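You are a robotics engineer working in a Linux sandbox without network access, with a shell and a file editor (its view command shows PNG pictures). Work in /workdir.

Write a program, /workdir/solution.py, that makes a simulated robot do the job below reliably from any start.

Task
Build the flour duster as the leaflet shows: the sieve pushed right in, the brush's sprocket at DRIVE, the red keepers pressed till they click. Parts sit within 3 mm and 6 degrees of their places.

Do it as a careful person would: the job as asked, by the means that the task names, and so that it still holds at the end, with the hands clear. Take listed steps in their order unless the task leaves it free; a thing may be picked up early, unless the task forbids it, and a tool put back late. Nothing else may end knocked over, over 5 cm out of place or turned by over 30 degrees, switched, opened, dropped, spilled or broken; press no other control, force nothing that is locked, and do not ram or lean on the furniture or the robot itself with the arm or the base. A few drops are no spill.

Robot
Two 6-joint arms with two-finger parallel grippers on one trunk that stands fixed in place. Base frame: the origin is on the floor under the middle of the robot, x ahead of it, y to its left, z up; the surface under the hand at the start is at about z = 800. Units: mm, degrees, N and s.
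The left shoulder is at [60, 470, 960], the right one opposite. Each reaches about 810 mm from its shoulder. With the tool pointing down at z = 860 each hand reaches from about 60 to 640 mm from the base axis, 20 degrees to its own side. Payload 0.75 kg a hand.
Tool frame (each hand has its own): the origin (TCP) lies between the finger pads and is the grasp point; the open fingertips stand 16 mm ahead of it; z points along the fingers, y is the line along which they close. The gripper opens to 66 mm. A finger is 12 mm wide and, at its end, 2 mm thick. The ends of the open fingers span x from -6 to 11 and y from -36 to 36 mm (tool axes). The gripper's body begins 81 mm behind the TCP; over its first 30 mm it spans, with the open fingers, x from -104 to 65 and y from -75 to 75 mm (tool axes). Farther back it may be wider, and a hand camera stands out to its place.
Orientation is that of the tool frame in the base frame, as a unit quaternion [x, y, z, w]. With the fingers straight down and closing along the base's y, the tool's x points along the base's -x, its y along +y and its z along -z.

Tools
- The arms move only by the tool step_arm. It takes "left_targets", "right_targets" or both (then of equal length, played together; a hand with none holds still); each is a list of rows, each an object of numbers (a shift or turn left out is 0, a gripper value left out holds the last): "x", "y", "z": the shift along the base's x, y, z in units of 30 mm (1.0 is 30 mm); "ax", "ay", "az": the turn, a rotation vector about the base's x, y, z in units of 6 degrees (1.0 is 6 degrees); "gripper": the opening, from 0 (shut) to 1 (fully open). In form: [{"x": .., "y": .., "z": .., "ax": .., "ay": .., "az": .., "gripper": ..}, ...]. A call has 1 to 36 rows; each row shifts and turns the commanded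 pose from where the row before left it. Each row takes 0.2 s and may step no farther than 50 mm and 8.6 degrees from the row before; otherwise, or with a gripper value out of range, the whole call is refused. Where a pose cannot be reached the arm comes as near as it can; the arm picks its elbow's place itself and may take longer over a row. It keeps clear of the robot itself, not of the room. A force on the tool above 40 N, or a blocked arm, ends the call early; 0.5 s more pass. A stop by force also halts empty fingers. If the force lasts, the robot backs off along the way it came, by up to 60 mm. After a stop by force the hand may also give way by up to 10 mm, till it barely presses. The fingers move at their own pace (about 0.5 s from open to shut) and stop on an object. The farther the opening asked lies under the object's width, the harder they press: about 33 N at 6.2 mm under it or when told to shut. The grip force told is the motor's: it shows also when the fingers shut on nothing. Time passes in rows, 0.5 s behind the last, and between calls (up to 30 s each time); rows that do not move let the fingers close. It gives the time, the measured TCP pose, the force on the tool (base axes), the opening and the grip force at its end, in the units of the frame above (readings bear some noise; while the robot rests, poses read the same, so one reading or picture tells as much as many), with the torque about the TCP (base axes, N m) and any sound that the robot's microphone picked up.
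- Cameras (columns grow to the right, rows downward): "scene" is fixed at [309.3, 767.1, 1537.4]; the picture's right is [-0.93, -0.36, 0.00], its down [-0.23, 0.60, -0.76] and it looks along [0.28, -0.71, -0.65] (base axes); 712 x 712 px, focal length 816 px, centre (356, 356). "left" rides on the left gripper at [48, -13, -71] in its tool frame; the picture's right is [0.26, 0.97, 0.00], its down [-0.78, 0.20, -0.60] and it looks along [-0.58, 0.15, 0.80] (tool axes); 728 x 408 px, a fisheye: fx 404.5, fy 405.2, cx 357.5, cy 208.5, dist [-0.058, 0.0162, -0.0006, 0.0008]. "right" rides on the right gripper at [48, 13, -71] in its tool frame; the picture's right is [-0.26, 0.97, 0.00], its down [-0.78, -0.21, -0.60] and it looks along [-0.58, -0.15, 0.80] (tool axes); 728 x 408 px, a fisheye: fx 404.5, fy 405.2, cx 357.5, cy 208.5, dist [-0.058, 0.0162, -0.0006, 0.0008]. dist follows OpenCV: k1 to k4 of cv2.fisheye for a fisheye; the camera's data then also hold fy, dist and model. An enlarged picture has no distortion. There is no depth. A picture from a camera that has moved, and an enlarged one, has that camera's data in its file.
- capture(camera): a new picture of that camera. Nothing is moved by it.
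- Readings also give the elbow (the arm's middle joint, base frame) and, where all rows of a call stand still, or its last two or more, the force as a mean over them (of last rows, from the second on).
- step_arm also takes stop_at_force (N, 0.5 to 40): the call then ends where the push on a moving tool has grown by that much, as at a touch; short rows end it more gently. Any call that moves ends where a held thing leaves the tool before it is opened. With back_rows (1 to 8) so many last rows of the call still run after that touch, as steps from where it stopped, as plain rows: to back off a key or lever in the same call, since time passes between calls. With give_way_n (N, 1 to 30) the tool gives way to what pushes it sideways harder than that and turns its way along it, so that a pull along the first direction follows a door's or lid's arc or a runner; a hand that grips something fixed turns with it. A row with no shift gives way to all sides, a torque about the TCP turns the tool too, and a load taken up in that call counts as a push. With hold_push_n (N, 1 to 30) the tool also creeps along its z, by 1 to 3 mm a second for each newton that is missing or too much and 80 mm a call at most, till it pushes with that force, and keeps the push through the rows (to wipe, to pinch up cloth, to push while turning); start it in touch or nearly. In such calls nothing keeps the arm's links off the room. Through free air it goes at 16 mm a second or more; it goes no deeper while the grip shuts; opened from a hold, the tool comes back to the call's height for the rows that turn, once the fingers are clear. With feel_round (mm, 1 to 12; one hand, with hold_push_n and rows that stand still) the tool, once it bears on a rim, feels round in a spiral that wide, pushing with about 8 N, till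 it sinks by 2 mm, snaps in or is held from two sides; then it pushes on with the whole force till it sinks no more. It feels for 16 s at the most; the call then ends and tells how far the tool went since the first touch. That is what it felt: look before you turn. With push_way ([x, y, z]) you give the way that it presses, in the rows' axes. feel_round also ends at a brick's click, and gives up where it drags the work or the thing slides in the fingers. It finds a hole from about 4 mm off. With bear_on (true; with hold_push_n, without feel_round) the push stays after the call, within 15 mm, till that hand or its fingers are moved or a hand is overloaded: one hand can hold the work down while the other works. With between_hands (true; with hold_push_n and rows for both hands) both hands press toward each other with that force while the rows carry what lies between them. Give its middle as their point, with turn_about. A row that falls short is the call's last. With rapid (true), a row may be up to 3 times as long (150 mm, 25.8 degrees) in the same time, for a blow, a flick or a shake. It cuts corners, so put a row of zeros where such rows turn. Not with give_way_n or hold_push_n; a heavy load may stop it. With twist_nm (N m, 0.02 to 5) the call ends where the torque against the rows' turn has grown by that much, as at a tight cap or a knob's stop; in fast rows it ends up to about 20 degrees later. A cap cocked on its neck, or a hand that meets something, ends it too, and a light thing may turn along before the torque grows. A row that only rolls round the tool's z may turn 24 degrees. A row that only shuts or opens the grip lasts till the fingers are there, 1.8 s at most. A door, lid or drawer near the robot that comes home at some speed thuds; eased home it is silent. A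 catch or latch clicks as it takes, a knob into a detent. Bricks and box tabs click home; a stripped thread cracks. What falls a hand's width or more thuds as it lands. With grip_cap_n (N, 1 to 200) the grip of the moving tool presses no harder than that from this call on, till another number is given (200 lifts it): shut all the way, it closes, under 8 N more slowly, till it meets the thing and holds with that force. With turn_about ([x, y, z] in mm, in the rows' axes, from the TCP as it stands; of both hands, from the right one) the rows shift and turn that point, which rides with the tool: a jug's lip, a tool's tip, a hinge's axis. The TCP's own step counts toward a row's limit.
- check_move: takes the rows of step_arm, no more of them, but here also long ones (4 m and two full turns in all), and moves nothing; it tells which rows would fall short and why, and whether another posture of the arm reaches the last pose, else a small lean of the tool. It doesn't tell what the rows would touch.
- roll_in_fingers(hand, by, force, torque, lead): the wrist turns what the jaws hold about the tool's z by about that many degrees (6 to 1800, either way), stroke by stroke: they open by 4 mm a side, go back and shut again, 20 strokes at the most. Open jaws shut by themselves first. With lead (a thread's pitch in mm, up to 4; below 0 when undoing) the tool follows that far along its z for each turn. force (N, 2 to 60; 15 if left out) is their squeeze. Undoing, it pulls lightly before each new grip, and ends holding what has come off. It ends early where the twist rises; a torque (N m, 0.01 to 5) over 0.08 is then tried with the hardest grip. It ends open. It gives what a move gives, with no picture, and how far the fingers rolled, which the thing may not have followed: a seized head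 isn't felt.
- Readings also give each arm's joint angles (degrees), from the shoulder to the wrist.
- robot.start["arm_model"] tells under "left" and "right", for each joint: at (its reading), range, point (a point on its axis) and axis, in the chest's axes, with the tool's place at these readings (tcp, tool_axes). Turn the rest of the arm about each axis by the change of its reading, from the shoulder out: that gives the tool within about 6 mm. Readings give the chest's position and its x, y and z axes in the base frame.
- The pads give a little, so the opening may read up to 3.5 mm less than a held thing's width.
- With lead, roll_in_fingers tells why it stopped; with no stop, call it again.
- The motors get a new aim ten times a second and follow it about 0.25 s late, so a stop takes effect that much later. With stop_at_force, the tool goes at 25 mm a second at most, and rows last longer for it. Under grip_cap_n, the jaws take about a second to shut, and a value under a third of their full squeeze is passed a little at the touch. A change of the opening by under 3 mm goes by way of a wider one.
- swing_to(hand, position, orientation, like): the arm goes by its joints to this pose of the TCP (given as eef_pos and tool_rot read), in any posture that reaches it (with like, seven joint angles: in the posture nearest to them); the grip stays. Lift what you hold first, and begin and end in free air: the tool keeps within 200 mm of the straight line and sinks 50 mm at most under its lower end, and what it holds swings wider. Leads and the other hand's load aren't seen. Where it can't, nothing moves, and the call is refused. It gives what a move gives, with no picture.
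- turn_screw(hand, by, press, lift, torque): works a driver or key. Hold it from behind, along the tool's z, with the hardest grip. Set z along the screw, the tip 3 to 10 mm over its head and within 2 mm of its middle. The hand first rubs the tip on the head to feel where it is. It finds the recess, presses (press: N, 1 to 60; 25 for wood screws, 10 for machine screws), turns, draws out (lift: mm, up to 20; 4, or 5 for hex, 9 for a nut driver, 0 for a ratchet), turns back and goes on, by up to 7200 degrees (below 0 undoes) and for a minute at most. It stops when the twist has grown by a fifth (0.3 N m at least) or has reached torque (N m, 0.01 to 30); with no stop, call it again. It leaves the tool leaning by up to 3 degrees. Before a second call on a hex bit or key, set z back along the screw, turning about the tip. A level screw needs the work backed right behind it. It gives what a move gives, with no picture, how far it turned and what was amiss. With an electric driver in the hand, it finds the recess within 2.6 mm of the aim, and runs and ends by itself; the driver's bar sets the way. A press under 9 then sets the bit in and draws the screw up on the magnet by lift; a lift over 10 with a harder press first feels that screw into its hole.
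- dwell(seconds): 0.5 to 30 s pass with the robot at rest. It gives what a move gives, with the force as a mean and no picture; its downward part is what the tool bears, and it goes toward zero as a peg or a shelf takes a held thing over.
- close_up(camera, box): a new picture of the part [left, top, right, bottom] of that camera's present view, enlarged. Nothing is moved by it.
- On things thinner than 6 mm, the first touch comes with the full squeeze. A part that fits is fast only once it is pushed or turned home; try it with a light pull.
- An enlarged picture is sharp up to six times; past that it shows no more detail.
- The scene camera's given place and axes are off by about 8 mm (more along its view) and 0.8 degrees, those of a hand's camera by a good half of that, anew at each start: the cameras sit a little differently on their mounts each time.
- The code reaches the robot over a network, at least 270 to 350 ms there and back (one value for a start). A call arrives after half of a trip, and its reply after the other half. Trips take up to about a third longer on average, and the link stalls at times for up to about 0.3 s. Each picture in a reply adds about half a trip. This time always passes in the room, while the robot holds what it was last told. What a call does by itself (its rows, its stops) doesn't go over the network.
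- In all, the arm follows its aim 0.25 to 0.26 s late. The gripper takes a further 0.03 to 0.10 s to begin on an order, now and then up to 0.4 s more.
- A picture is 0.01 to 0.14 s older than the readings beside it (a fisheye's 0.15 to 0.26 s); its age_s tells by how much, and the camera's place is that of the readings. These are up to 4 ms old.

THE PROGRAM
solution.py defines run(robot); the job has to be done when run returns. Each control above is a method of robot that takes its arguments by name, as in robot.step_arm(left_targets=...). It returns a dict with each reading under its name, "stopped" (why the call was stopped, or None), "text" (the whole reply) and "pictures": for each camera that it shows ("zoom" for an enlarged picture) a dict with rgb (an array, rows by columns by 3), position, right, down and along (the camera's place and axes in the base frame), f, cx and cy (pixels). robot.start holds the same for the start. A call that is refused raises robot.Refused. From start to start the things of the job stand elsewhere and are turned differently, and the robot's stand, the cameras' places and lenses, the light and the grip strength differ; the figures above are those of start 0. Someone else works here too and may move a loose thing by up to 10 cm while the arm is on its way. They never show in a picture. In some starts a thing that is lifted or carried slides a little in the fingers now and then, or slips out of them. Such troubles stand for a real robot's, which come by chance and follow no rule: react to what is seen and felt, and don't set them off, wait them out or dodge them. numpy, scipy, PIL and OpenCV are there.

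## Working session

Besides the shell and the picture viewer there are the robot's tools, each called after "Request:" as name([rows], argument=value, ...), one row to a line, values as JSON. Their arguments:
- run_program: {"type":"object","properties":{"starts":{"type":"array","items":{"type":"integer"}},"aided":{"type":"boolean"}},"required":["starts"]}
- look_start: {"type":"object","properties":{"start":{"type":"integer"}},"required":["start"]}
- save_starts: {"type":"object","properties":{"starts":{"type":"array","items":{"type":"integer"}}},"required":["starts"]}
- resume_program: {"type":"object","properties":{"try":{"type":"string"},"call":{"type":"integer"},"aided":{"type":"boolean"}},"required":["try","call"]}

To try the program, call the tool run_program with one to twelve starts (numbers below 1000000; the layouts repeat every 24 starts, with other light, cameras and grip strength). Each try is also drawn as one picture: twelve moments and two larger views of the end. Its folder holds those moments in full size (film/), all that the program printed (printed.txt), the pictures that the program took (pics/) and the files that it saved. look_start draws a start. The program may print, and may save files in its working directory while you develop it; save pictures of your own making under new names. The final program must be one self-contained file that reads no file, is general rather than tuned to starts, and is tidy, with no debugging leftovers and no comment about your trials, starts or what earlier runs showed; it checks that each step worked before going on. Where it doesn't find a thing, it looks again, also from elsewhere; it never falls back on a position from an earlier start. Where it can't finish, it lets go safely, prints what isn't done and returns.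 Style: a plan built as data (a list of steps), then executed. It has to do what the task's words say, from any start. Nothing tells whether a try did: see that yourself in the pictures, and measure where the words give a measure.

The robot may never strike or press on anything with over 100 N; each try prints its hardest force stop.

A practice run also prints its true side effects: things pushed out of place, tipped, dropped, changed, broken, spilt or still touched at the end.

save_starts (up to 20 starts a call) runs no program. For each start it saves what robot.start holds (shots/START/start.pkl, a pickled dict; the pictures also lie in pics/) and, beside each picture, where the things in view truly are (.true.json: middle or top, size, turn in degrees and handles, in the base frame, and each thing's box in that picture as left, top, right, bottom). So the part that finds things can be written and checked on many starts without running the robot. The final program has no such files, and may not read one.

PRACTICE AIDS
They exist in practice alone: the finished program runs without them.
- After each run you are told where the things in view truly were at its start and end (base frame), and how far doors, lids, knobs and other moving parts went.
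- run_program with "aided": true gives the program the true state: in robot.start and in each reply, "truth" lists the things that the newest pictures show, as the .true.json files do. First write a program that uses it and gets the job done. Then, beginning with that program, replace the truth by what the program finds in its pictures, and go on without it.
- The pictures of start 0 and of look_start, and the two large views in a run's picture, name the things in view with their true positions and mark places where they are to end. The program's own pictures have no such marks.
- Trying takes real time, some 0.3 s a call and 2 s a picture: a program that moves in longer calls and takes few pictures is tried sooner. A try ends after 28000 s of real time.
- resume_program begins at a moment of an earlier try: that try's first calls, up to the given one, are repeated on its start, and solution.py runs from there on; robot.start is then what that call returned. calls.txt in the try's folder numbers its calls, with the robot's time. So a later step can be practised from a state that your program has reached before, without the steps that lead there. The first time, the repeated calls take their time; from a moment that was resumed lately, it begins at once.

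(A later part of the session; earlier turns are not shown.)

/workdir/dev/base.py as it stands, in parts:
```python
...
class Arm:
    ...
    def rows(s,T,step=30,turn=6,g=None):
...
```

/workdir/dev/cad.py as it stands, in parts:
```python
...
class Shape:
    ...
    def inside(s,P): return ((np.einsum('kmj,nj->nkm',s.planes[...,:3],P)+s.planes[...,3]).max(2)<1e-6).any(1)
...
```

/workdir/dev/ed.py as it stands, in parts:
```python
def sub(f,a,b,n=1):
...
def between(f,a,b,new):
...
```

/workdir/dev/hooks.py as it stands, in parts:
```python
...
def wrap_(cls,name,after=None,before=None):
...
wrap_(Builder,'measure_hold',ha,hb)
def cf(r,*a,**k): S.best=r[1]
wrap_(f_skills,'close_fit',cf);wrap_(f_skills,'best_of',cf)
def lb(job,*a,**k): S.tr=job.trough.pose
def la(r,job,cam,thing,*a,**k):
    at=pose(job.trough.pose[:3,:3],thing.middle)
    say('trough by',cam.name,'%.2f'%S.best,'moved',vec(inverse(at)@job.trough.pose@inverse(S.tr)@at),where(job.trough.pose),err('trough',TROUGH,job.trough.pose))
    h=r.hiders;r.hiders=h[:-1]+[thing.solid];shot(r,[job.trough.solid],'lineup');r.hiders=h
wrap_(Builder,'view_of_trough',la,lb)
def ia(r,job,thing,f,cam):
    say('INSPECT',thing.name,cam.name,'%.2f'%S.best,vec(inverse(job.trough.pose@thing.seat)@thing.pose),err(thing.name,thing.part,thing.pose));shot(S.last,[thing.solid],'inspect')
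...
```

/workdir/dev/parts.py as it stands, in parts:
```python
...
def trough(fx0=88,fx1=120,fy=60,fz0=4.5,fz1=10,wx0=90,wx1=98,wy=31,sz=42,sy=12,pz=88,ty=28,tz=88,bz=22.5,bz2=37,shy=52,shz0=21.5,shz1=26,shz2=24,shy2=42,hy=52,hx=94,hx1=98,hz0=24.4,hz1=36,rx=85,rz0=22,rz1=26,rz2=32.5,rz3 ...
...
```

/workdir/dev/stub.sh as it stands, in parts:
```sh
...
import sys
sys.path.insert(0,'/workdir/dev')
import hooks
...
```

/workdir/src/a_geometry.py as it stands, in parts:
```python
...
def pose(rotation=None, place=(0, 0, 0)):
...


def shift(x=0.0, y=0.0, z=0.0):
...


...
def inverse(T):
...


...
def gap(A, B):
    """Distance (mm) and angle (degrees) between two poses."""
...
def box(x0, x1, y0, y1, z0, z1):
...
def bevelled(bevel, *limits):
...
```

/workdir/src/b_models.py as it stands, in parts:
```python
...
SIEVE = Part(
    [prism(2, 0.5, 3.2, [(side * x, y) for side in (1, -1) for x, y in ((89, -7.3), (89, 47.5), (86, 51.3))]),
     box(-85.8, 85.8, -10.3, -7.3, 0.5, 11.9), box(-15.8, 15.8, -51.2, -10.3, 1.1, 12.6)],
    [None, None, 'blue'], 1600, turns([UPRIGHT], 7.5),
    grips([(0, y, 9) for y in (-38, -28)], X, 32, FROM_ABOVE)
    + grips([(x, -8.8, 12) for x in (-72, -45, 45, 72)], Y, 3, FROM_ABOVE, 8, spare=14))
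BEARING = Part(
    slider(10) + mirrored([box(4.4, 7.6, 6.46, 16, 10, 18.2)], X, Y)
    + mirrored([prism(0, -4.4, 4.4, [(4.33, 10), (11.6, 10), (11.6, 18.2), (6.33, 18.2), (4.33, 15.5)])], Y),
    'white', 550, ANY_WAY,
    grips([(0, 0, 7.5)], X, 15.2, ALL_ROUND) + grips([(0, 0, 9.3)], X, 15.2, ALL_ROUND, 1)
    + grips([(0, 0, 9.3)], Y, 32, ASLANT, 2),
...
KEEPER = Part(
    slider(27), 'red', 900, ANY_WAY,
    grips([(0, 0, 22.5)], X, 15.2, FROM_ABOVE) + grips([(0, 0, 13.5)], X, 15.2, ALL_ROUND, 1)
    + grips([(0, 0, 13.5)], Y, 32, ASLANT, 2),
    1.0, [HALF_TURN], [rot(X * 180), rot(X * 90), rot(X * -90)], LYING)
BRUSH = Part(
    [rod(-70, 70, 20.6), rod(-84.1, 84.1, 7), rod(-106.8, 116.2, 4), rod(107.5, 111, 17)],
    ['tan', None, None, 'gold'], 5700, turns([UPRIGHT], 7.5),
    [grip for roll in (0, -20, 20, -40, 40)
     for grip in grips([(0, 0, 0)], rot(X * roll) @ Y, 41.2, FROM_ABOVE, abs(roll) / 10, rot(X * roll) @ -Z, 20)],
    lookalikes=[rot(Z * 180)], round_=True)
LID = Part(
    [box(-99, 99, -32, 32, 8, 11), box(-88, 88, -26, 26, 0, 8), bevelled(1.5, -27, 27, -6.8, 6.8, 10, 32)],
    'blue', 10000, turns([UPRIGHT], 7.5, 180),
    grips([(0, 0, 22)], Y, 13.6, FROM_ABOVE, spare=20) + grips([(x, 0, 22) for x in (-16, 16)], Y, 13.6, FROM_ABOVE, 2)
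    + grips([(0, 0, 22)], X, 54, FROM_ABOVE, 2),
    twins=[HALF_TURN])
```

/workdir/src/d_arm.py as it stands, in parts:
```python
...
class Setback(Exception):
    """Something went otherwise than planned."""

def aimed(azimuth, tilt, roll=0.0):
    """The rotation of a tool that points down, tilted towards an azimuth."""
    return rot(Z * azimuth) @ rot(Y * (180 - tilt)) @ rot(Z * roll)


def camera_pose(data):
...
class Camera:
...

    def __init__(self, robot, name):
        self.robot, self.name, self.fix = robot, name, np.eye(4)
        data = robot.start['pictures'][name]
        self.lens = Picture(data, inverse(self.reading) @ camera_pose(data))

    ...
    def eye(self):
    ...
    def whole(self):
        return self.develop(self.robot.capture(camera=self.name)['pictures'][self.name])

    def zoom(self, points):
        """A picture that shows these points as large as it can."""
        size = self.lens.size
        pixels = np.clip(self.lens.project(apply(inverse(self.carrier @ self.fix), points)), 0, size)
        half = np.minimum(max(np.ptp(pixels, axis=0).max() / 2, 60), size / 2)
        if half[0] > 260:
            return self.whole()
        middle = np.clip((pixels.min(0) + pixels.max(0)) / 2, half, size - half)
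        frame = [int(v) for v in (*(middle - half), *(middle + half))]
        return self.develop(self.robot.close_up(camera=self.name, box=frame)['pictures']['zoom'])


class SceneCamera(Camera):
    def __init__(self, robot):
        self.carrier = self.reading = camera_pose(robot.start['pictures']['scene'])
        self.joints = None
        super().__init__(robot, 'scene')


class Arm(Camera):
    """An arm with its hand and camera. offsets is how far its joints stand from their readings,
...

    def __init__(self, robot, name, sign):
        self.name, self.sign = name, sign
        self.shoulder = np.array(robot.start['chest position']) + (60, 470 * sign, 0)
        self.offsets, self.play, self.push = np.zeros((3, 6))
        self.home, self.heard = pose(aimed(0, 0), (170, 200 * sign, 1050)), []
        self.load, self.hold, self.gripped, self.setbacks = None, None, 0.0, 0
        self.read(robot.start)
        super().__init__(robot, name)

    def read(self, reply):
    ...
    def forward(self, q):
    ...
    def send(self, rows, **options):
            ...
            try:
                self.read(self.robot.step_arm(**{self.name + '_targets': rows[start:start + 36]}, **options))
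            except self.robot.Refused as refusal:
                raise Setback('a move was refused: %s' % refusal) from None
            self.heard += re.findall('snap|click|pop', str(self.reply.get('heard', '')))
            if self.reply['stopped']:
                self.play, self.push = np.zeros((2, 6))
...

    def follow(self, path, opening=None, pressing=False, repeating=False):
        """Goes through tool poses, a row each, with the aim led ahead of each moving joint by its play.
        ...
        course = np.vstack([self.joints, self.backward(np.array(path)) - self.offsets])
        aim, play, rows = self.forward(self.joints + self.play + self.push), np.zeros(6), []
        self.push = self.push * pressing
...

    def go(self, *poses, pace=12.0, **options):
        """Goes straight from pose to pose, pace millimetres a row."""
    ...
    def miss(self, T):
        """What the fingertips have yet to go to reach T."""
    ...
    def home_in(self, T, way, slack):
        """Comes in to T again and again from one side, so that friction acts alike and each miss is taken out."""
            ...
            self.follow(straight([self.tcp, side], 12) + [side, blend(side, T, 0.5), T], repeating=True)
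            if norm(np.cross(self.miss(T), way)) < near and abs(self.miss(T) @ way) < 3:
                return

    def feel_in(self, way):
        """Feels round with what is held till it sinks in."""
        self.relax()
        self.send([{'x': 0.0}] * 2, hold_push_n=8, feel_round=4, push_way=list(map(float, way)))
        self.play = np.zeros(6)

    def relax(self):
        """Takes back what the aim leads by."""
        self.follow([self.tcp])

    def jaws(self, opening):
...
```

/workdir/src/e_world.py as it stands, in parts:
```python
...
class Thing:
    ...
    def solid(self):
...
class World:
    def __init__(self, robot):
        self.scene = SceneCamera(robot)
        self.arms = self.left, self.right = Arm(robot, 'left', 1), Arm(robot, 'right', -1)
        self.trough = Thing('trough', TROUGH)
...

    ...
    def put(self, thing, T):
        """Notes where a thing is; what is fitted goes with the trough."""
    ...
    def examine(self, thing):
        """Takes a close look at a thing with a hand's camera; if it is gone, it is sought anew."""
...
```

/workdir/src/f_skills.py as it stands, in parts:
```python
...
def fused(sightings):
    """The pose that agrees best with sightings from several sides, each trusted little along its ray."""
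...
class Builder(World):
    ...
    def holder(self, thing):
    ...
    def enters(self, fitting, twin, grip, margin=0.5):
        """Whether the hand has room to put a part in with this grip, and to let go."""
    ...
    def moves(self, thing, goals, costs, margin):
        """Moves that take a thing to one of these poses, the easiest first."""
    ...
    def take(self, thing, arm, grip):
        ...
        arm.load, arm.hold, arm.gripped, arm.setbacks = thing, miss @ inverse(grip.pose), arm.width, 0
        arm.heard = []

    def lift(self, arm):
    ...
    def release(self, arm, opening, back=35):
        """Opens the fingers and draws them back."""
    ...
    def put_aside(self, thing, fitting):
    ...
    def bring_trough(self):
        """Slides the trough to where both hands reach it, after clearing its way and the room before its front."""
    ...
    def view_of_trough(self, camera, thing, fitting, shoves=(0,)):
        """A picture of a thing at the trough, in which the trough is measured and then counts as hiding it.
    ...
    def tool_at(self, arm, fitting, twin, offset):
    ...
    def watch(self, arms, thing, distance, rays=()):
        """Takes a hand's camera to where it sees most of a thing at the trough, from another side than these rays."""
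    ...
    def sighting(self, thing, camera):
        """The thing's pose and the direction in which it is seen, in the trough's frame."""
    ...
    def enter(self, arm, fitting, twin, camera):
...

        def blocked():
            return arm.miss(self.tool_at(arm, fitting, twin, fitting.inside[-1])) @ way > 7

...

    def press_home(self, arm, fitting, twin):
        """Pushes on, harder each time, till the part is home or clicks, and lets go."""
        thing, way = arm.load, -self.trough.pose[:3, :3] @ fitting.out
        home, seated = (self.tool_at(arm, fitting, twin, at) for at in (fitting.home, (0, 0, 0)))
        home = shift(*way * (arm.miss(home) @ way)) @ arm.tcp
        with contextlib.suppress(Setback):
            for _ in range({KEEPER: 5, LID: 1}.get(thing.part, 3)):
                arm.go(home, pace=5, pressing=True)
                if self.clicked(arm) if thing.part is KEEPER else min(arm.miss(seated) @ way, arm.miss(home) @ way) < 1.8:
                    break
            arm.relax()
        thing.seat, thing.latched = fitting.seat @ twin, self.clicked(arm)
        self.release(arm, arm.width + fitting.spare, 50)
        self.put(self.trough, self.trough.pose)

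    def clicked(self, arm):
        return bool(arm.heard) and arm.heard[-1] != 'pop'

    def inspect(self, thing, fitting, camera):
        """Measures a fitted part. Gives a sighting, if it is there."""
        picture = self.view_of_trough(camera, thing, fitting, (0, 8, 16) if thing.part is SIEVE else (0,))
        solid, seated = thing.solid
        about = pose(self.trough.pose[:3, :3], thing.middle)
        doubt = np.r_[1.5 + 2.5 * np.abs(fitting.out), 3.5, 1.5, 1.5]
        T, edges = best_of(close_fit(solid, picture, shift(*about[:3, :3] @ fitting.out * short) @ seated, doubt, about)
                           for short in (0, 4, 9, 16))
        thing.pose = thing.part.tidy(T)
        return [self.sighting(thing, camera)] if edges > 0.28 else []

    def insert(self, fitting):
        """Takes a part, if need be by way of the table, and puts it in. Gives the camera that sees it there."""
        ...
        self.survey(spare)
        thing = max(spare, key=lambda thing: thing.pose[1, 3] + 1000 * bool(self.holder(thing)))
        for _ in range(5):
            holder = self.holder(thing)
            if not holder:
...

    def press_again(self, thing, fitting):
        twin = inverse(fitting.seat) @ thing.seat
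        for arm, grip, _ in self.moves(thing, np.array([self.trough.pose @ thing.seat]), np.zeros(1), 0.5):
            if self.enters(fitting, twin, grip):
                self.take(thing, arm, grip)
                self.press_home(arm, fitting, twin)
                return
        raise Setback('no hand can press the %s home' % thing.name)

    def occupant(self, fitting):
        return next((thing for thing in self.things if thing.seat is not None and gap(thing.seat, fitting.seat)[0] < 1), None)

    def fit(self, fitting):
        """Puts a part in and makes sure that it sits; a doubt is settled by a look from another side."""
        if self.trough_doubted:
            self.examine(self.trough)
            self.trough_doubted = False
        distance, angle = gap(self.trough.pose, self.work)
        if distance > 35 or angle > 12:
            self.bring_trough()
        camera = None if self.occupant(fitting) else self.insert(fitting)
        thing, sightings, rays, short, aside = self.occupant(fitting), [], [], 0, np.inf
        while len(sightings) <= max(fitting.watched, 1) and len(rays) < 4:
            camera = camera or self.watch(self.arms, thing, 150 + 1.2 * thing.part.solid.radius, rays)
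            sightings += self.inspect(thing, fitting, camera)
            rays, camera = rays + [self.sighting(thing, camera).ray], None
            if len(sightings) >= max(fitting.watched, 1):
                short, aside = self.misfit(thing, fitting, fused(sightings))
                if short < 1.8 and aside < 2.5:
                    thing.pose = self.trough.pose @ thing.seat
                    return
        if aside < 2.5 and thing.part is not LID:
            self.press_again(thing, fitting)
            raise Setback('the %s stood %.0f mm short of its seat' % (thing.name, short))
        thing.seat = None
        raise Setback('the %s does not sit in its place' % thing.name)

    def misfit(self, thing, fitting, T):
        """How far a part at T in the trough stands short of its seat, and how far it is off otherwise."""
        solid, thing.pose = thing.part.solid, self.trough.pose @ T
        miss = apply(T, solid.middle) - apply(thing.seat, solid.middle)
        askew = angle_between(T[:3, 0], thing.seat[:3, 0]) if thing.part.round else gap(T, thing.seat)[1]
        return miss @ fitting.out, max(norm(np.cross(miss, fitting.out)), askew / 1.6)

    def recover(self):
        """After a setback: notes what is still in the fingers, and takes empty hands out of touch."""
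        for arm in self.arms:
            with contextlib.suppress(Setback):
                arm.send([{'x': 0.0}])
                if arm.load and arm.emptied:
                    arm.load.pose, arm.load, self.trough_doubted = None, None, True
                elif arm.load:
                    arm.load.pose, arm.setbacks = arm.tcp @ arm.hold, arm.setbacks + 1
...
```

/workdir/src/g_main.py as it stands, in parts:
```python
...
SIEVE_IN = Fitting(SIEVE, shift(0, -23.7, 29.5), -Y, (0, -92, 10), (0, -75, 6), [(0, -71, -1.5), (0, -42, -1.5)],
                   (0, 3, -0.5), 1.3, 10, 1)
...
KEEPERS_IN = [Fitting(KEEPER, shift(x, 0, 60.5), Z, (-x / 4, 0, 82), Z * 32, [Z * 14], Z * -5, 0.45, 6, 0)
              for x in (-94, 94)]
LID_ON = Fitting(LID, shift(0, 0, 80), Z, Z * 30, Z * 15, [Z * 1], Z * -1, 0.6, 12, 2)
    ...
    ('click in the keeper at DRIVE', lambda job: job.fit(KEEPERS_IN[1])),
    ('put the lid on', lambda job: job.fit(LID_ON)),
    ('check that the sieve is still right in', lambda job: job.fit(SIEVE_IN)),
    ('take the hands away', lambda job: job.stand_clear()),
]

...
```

View /workdir/v/a.png

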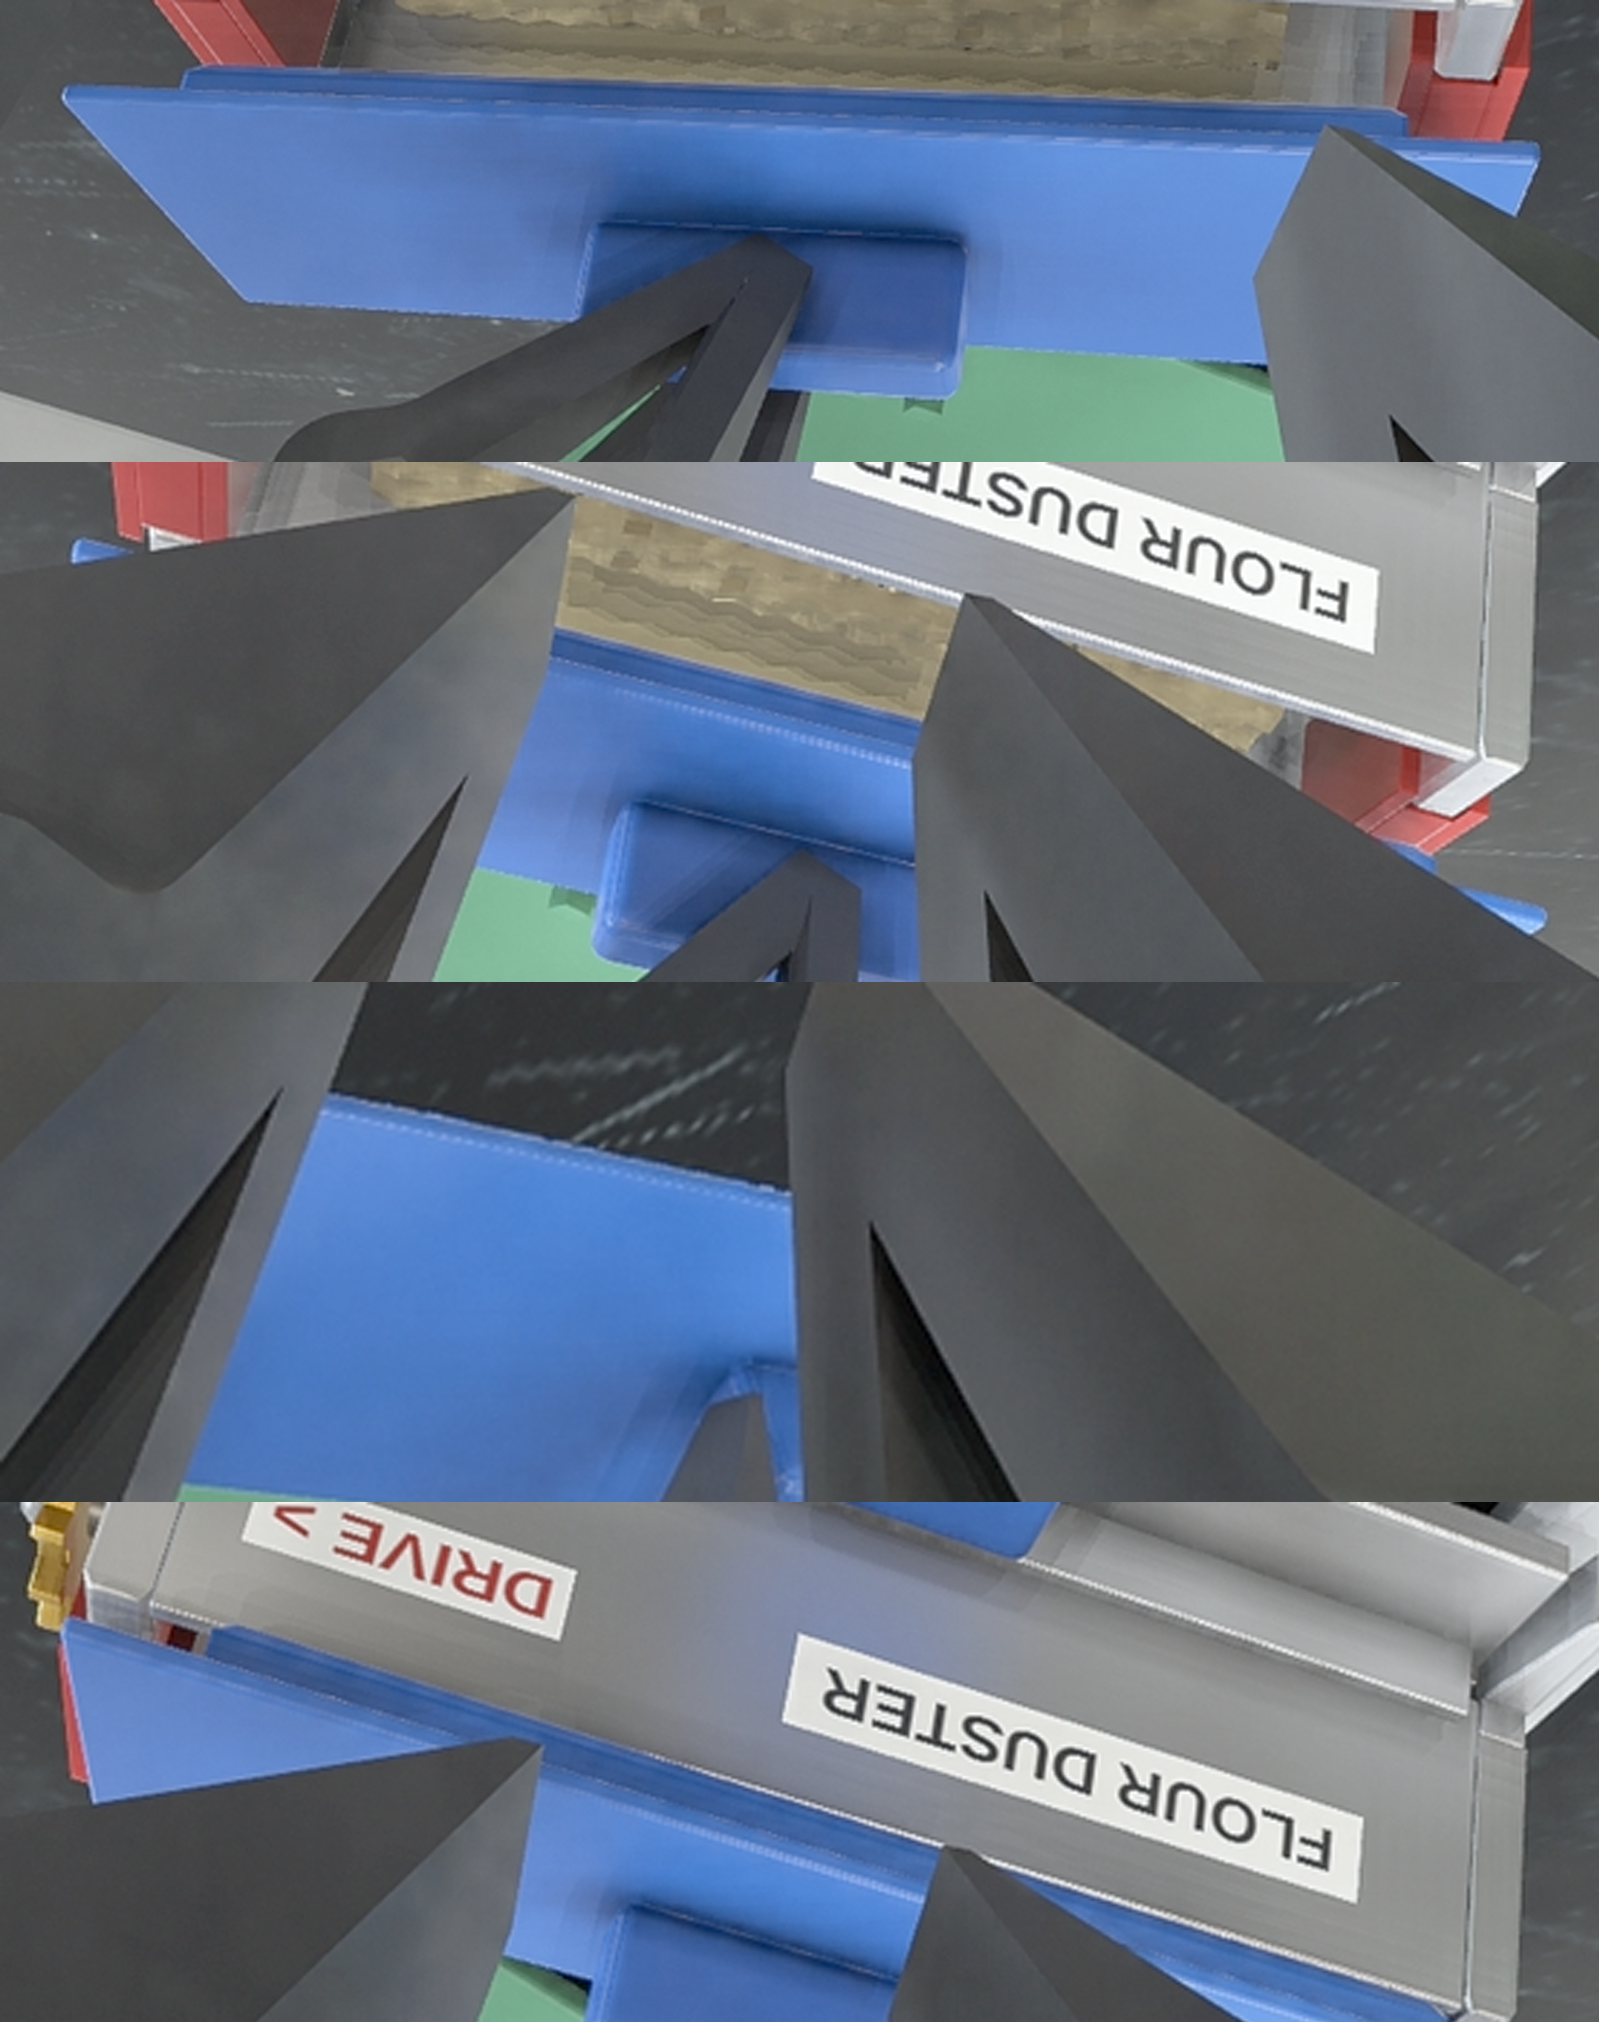

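```bash
cd /workdir/dev
cat > /tmp/e4.py <<'EOF'
import sys; sys.path.insert(0,'/workdir/dev')
from ed import *
D='src/d_arm.py';F='src/f_skills.py';E='src/e_world.py';G='src/g_main.py';H='dev/hooks.py';B='src/b_models.py'
sub(B,"    [box(-99, 99, -32, 32, 8, 11), box(-88, 88, -26, 26, 0, 8), bevelled(1.5, -27, 27, -6.8, 6.8, 10, 32)],",
"""    [box(-99, 99, -32, 32, 8, 11), bevelled(1.5, -27, 27, -6.8, 6.8, 10, 32),
     np.vstack([box(-85.6, 85.6, -27.4, 27.4, 2.4, 8), box(-83.2, 83.2, -25, 25, 0, 0)[::2]])],""")
sub(D,'''def aimed(''','''class Link:
    """The robot's controls. It notes the sounds of keepers that click in or pop out."""

    def __init__(self, robot):
        self.robot, self.start, self.heard = robot, robot.start, []

    def call(self, control, **arguments):
        try:
            reply = getattr(self.robot, control)(**arguments)
        except self.robot.Refused as refusal:
            raise Setback('%s was refused: %s' % (control, refusal)) from None
        self.heard += re.findall('snap|click|pop', str(reply.get('heard', '')))
        return reply


def aimed(''')
sub(D,"""    def __init__(self, robot, name):
        self.robot, self.name, self.fix = robot, name, np.eye(4)
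        data = robot.start['pictures'][name]""","""    def __init__(self, link, name):
        self.link, self.name, self.fix = link, name, np.eye(4)
        data = link.start['pictures'][name]""")
sub(D,"self.robot.capture(camera=self.name)","self.link.call('capture', camera=self.name)")
sub(D,"self.robot.close_up(camera=self.name, box=frame)","self.link.call('close_up', camera=self.name, box=frame)")
sub(D,"""    def __init__(self, robot):
        self.carrier = self.reading = camera_pose(robot.start['pictures']['scene'])
        self.joints = None
        super().__init__(robot, 'scene')""","""    def __init__(self, link):
        self.carrier = self.reading = camera_pose(link.start['pictures']['scene'])
        self.joints = None
        super().__init__(link, 'scene')""")
sub(D,"def __init__(self, robot, name, sign):","def __init__(self, link, name, sign):")
sub(D,"np.array(robot.start['chest position'])","np.array(link.start['chest position'])")
sub(D,"self.home, self.heard = pose(aimed(0, 0), (170, 200 * sign, 1050)), []","self.home = pose(aimed(0, 0), (170, 200 * sign, 1050))")
sub(D,"""        self.read(robot.start)
        super().__init__(robot, name)""","""        self.read(link.start)
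        super().__init__(link, name)""")
between(D,"            try:\n                self.read(self.robot.step_arm","            if self.reply['stopped']","            self.read(self.link.call('step_arm', **{self.name + '_targets': rows[start:start + 36]}, **options))\n")
sub(D,"""        self.send([{'x': 0.0}] * 2, hold_push_n=8, feel_round=4, push_way=list(map(float, way)))
""","""        with contextlib.suppress(Setback):
            self.send([{'x': 0.0}] * 2, hold_push_n=8, feel_round=4, push_way=list(map(float, way)))
""")
sub(D,"abs(self.miss(T) @ way) < 3:","abs(self.miss(T) @ way) < 4:")
sub(E,"""        self.scene = SceneCamera(robot)
        self.arms = self.left, self.right = Arm(robot, 'left', 1), Arm(robot, 'right', -1)""","""        self.link = Link(robot)
        self.scene = SceneCamera(self.link)
        self.arms = self.left, self.right = Arm(self.link, 'left', 1), Arm(self.link, 'right', -1)""")
sub(F,"\n        arm.heard = []","")
between(F,"        def blocked():","    def press_home(",'''        def lag():
            return arm.miss(self.tool_at(arm, fitting, twin, fitting.inside[-1])) @ way

        arm.home_in(ready, way, fitting.slack)
        try:
            start = shift(*way * (arm.miss(ready) @ way)) @ arm.tcp
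            path = [shift(*self.trough.pose[:3, :3] @ np.subtract(at, fitting.ready)) @ start for at in fitting.inside]
            arm.go(*path, pace=5, pressing=True)
            if thing.part is SIEVE:
                thing.pose = arm.tcp @ arm.hold
                self.view_of_trough(camera, thing, fitting, (0, 8, 16, 24, 32))
            elif 5 < lag() < 10:
                arm.go(path[-1], pace=5, pressing=True)
            if lag() > 6 and thing.part in (BEARING, KEEPER):
                arm.feel_in(way)
            if lag() > 6:
                raise Setback('the %s does not go in' % thing.name)
        except Setback:
            arm.relax()
            arm.go(shift(*way * (arm.miss(ready) @ way - 15)) @ arm.tcp, pace=6)
            raise

''')
between(F,"    def press_home(","    def inspect(",'''    def press_home(self, arm, fitting, twin):
        """Pushes on, harder each time, till the part is home or clicks, and lets go."""
        thing, way = arm.load, -self.trough.pose[:3, :3] @ fitting.out
        home, seated = (self.tool_at(arm, fitting, twin, at) for at in (fitting.home, (0, 0, 0)))
        home = shift(*way * (arm.miss(home) @ way)) @ arm.tcp
        with contextlib.suppress(Setback):
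            for _ in range({KEEPER: 5, LID: 2}.get(thing.part, 3)):
                arm.go(home, pace=5, pressing=True)
                if self.clicked() if thing.part is KEEPER else min(arm.miss(seated) @ way, arm.miss(home) @ way) < 1.8:
                    break
            arm.relax(keep=thing.part is KEEPER)
        thing.seat = fitting.seat @ twin
        self.release(arm, arm.width + fitting.spare, 50)
        self.put(self.trough, self.trough.pose)
        if thing.part is KEEPER:
            thing.latched, self.link.heard = self.clicked(), []

    def clicked(self):
        return self.link.heard[-1:] in (['snap'], ['click'])

    def listen(self):
        """After a pop no keeper counts as clicked in any more."""
        for thing in self.things:
            thing.latched &= 'pop' not in self.link.heard
        self.link.heard = []

''')
sub(D,'''    def relax(self):
        """Takes back what the aim leads by."""
        self.follow([self.tcp])
''','''    def relax(self, keep=False):
        """Takes back what the aim leads by, or all of it but the play."""
        self.follow([self.tcp], play=self.play * keep)
''')
sub(D,"def follow(self, path, opening=None, pressing=False, repeating=False):","def follow(self, path, opening=None, pressing=False, repeating=False, play=0.0):")
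sub(D,"aim, play, rows = self.forward(self.joints + self.play + self.push), np.zeros(6), []","aim, rows = self.forward(self.joints + self.play + self.push), []")
sub(F,"""        thing = max(spare, key=lambda thing: thing.pose[1, 3] + 1000 * bool(self.holder(thing)))
""","""        thing = max(spare, key=lambda thing: thing.pose[1, 3] + 1000 * bool(self.holder(thing)))
        self.listen()
""")
between(F,"    def press_again(","    def occupant(",'''    def press_again(self, thing, fitting):
        """Grips a fitted part anew and presses it home; a keeper is eased out first, so that it clicks again."""
        twin = inverse(fitting.seat) @ thing.seat
        for arm, grip, _ in self.moves(thing, np.array([self.trough.pose @ thing.seat]), np.zeros(1), 0.5):
            if self.enters(fitting, twin, grip):
                self.listen()
                self.take(thing, arm, grip)
                if thing.part is KEEPER:
                    arm.go(shift(z=5) @ arm.tcp, pace=5)
                self.press_home(arm, fitting, twin)
                return
        raise Setback('no hand can press the %s home' % thing.name)

''')
between(F,"    def fit(self, fitting):","    def misfit(",'''    def fit(self, fitting):
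        """Puts a part in, unless it is there already, and makes sure that it sits."""
        if self.trough_doubted:
            self.examine(self.trough)
            self.trough_doubted = False
        distance, angle = gap(self.trough.pose, self.work)
        if distance > 35 or angle > 12:
            self.bring_trough()
        camera = None if self.occupant(fitting) else self.insert(fitting)
        thing = self.occupant(fitting)
        for _ in range(3):
            short, aside = self.verdict(thing, fitting, camera)
            self.listen()
            if aside > 2.5 or short > 1.8 and thing.part in (BRUSH, LID):
                break
            if short < 1.8 and (thing.latched or thing.part is not KEEPER):
                thing.pose = self.trough.pose @ thing.seat
                return
            self.press_again(thing, fitting)
            camera = None
        thing.seat = None
        raise Setback('the %s does not sit in its place' % thing.name)

    def verdict(self, thing, fitting, camera):
        """A fitted part's misfit; a bad one is borne out by a look from another side."""
        sightings, rays, short, aside = [], [], 0, np.inf
        while len(sightings) <= max(fitting.watched, 1) and len(rays) < 4 and (short > 1.8 or aside > 2.5):
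            camera = camera or self.watch(self.arms, thing, 150 + 1.2 * thing.part.solid.radius, rays)
            sightings += self.inspect(thing, fitting, camera)
            rays, camera = rays + [self.sighting(thing, camera).ray], None
            if len(sightings) >= max(fitting.watched, 1):
                short, aside = self.misfit(thing, fitting, fused(sightings))
        return short, aside

    def secure(self, keepers, lid):
        """If a keeper has popped out since it clicked: the lid off, the keepers in again, the lid on."""
        self.listen()
        if not all(self.occupant(fitting) and self.occupant(fitting).latched for fitting in keepers):
            cover = next(thing for thing in self.things if thing.part is lid.part)
            if cover.seat is not None or self.holder(cover) or gap(cover.pose, self.trough.pose @ lid.seat)[0] < 40:
                cover.seat = None
                if not self.holder(cover):
                    self.examine(cover)
                self.put_aside(cover, lid)
            for fitting in keepers:
                self.fit(fitting)
        if not self.occupant(lid):
            self.fit(lid)
            self.listen()
        if not all(self.occupant(fitting).latched for fitting in keepers):
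            raise Setback('a keeper has popped out')

''')
sub(G,"""    ('put the lid on', lambda job: job.fit(LID_ON)),
    ('check that the sieve is still right in', lambda job: job.fit(SIEVE_IN)),
""","""    ('check that the sieve is still right in', lambda job: job.fit(SIEVE_IN)),
    ('put the lid on', lambda job: job.secure(KEEPERS_IN, LID_ON)),
""")
sub(H,"def cf(r,*a,**k): S.best=r[1]\nwrap_(f_skills,'close_fit',cf);wrap_(f_skills,'best_of',cf)","def cf(r,*a,**k): S.best=r[1]\nwrap_(f_skills,'close_fit',cf)\nwrap_(Builder,'inspect',None)\n_bo=f_skills.best_of\ndef bo(x):\n    S.best=0;x=list(x);r=_bo(x);S.best=max(S.best,r[1]);return r\ndef bo(x):\n    old=getattr(S,'best',0);r=_bo(x);S.best=r[1] if sys._getframe(1).f_code.co_name!='measure_hold' else max(old,r[1]);return r\nf_skills.best_of=bo")
EOF
python /tmp/e4.py; cd /workdir/src; python -c "import g_main"; ../dev/stub.sh "quiet=True"; free -m
```

```text
               total        used        free      shared  buff/cache   available
Mem:            3987         354        3569          13         283        3632
Swap:              0           0           0
```

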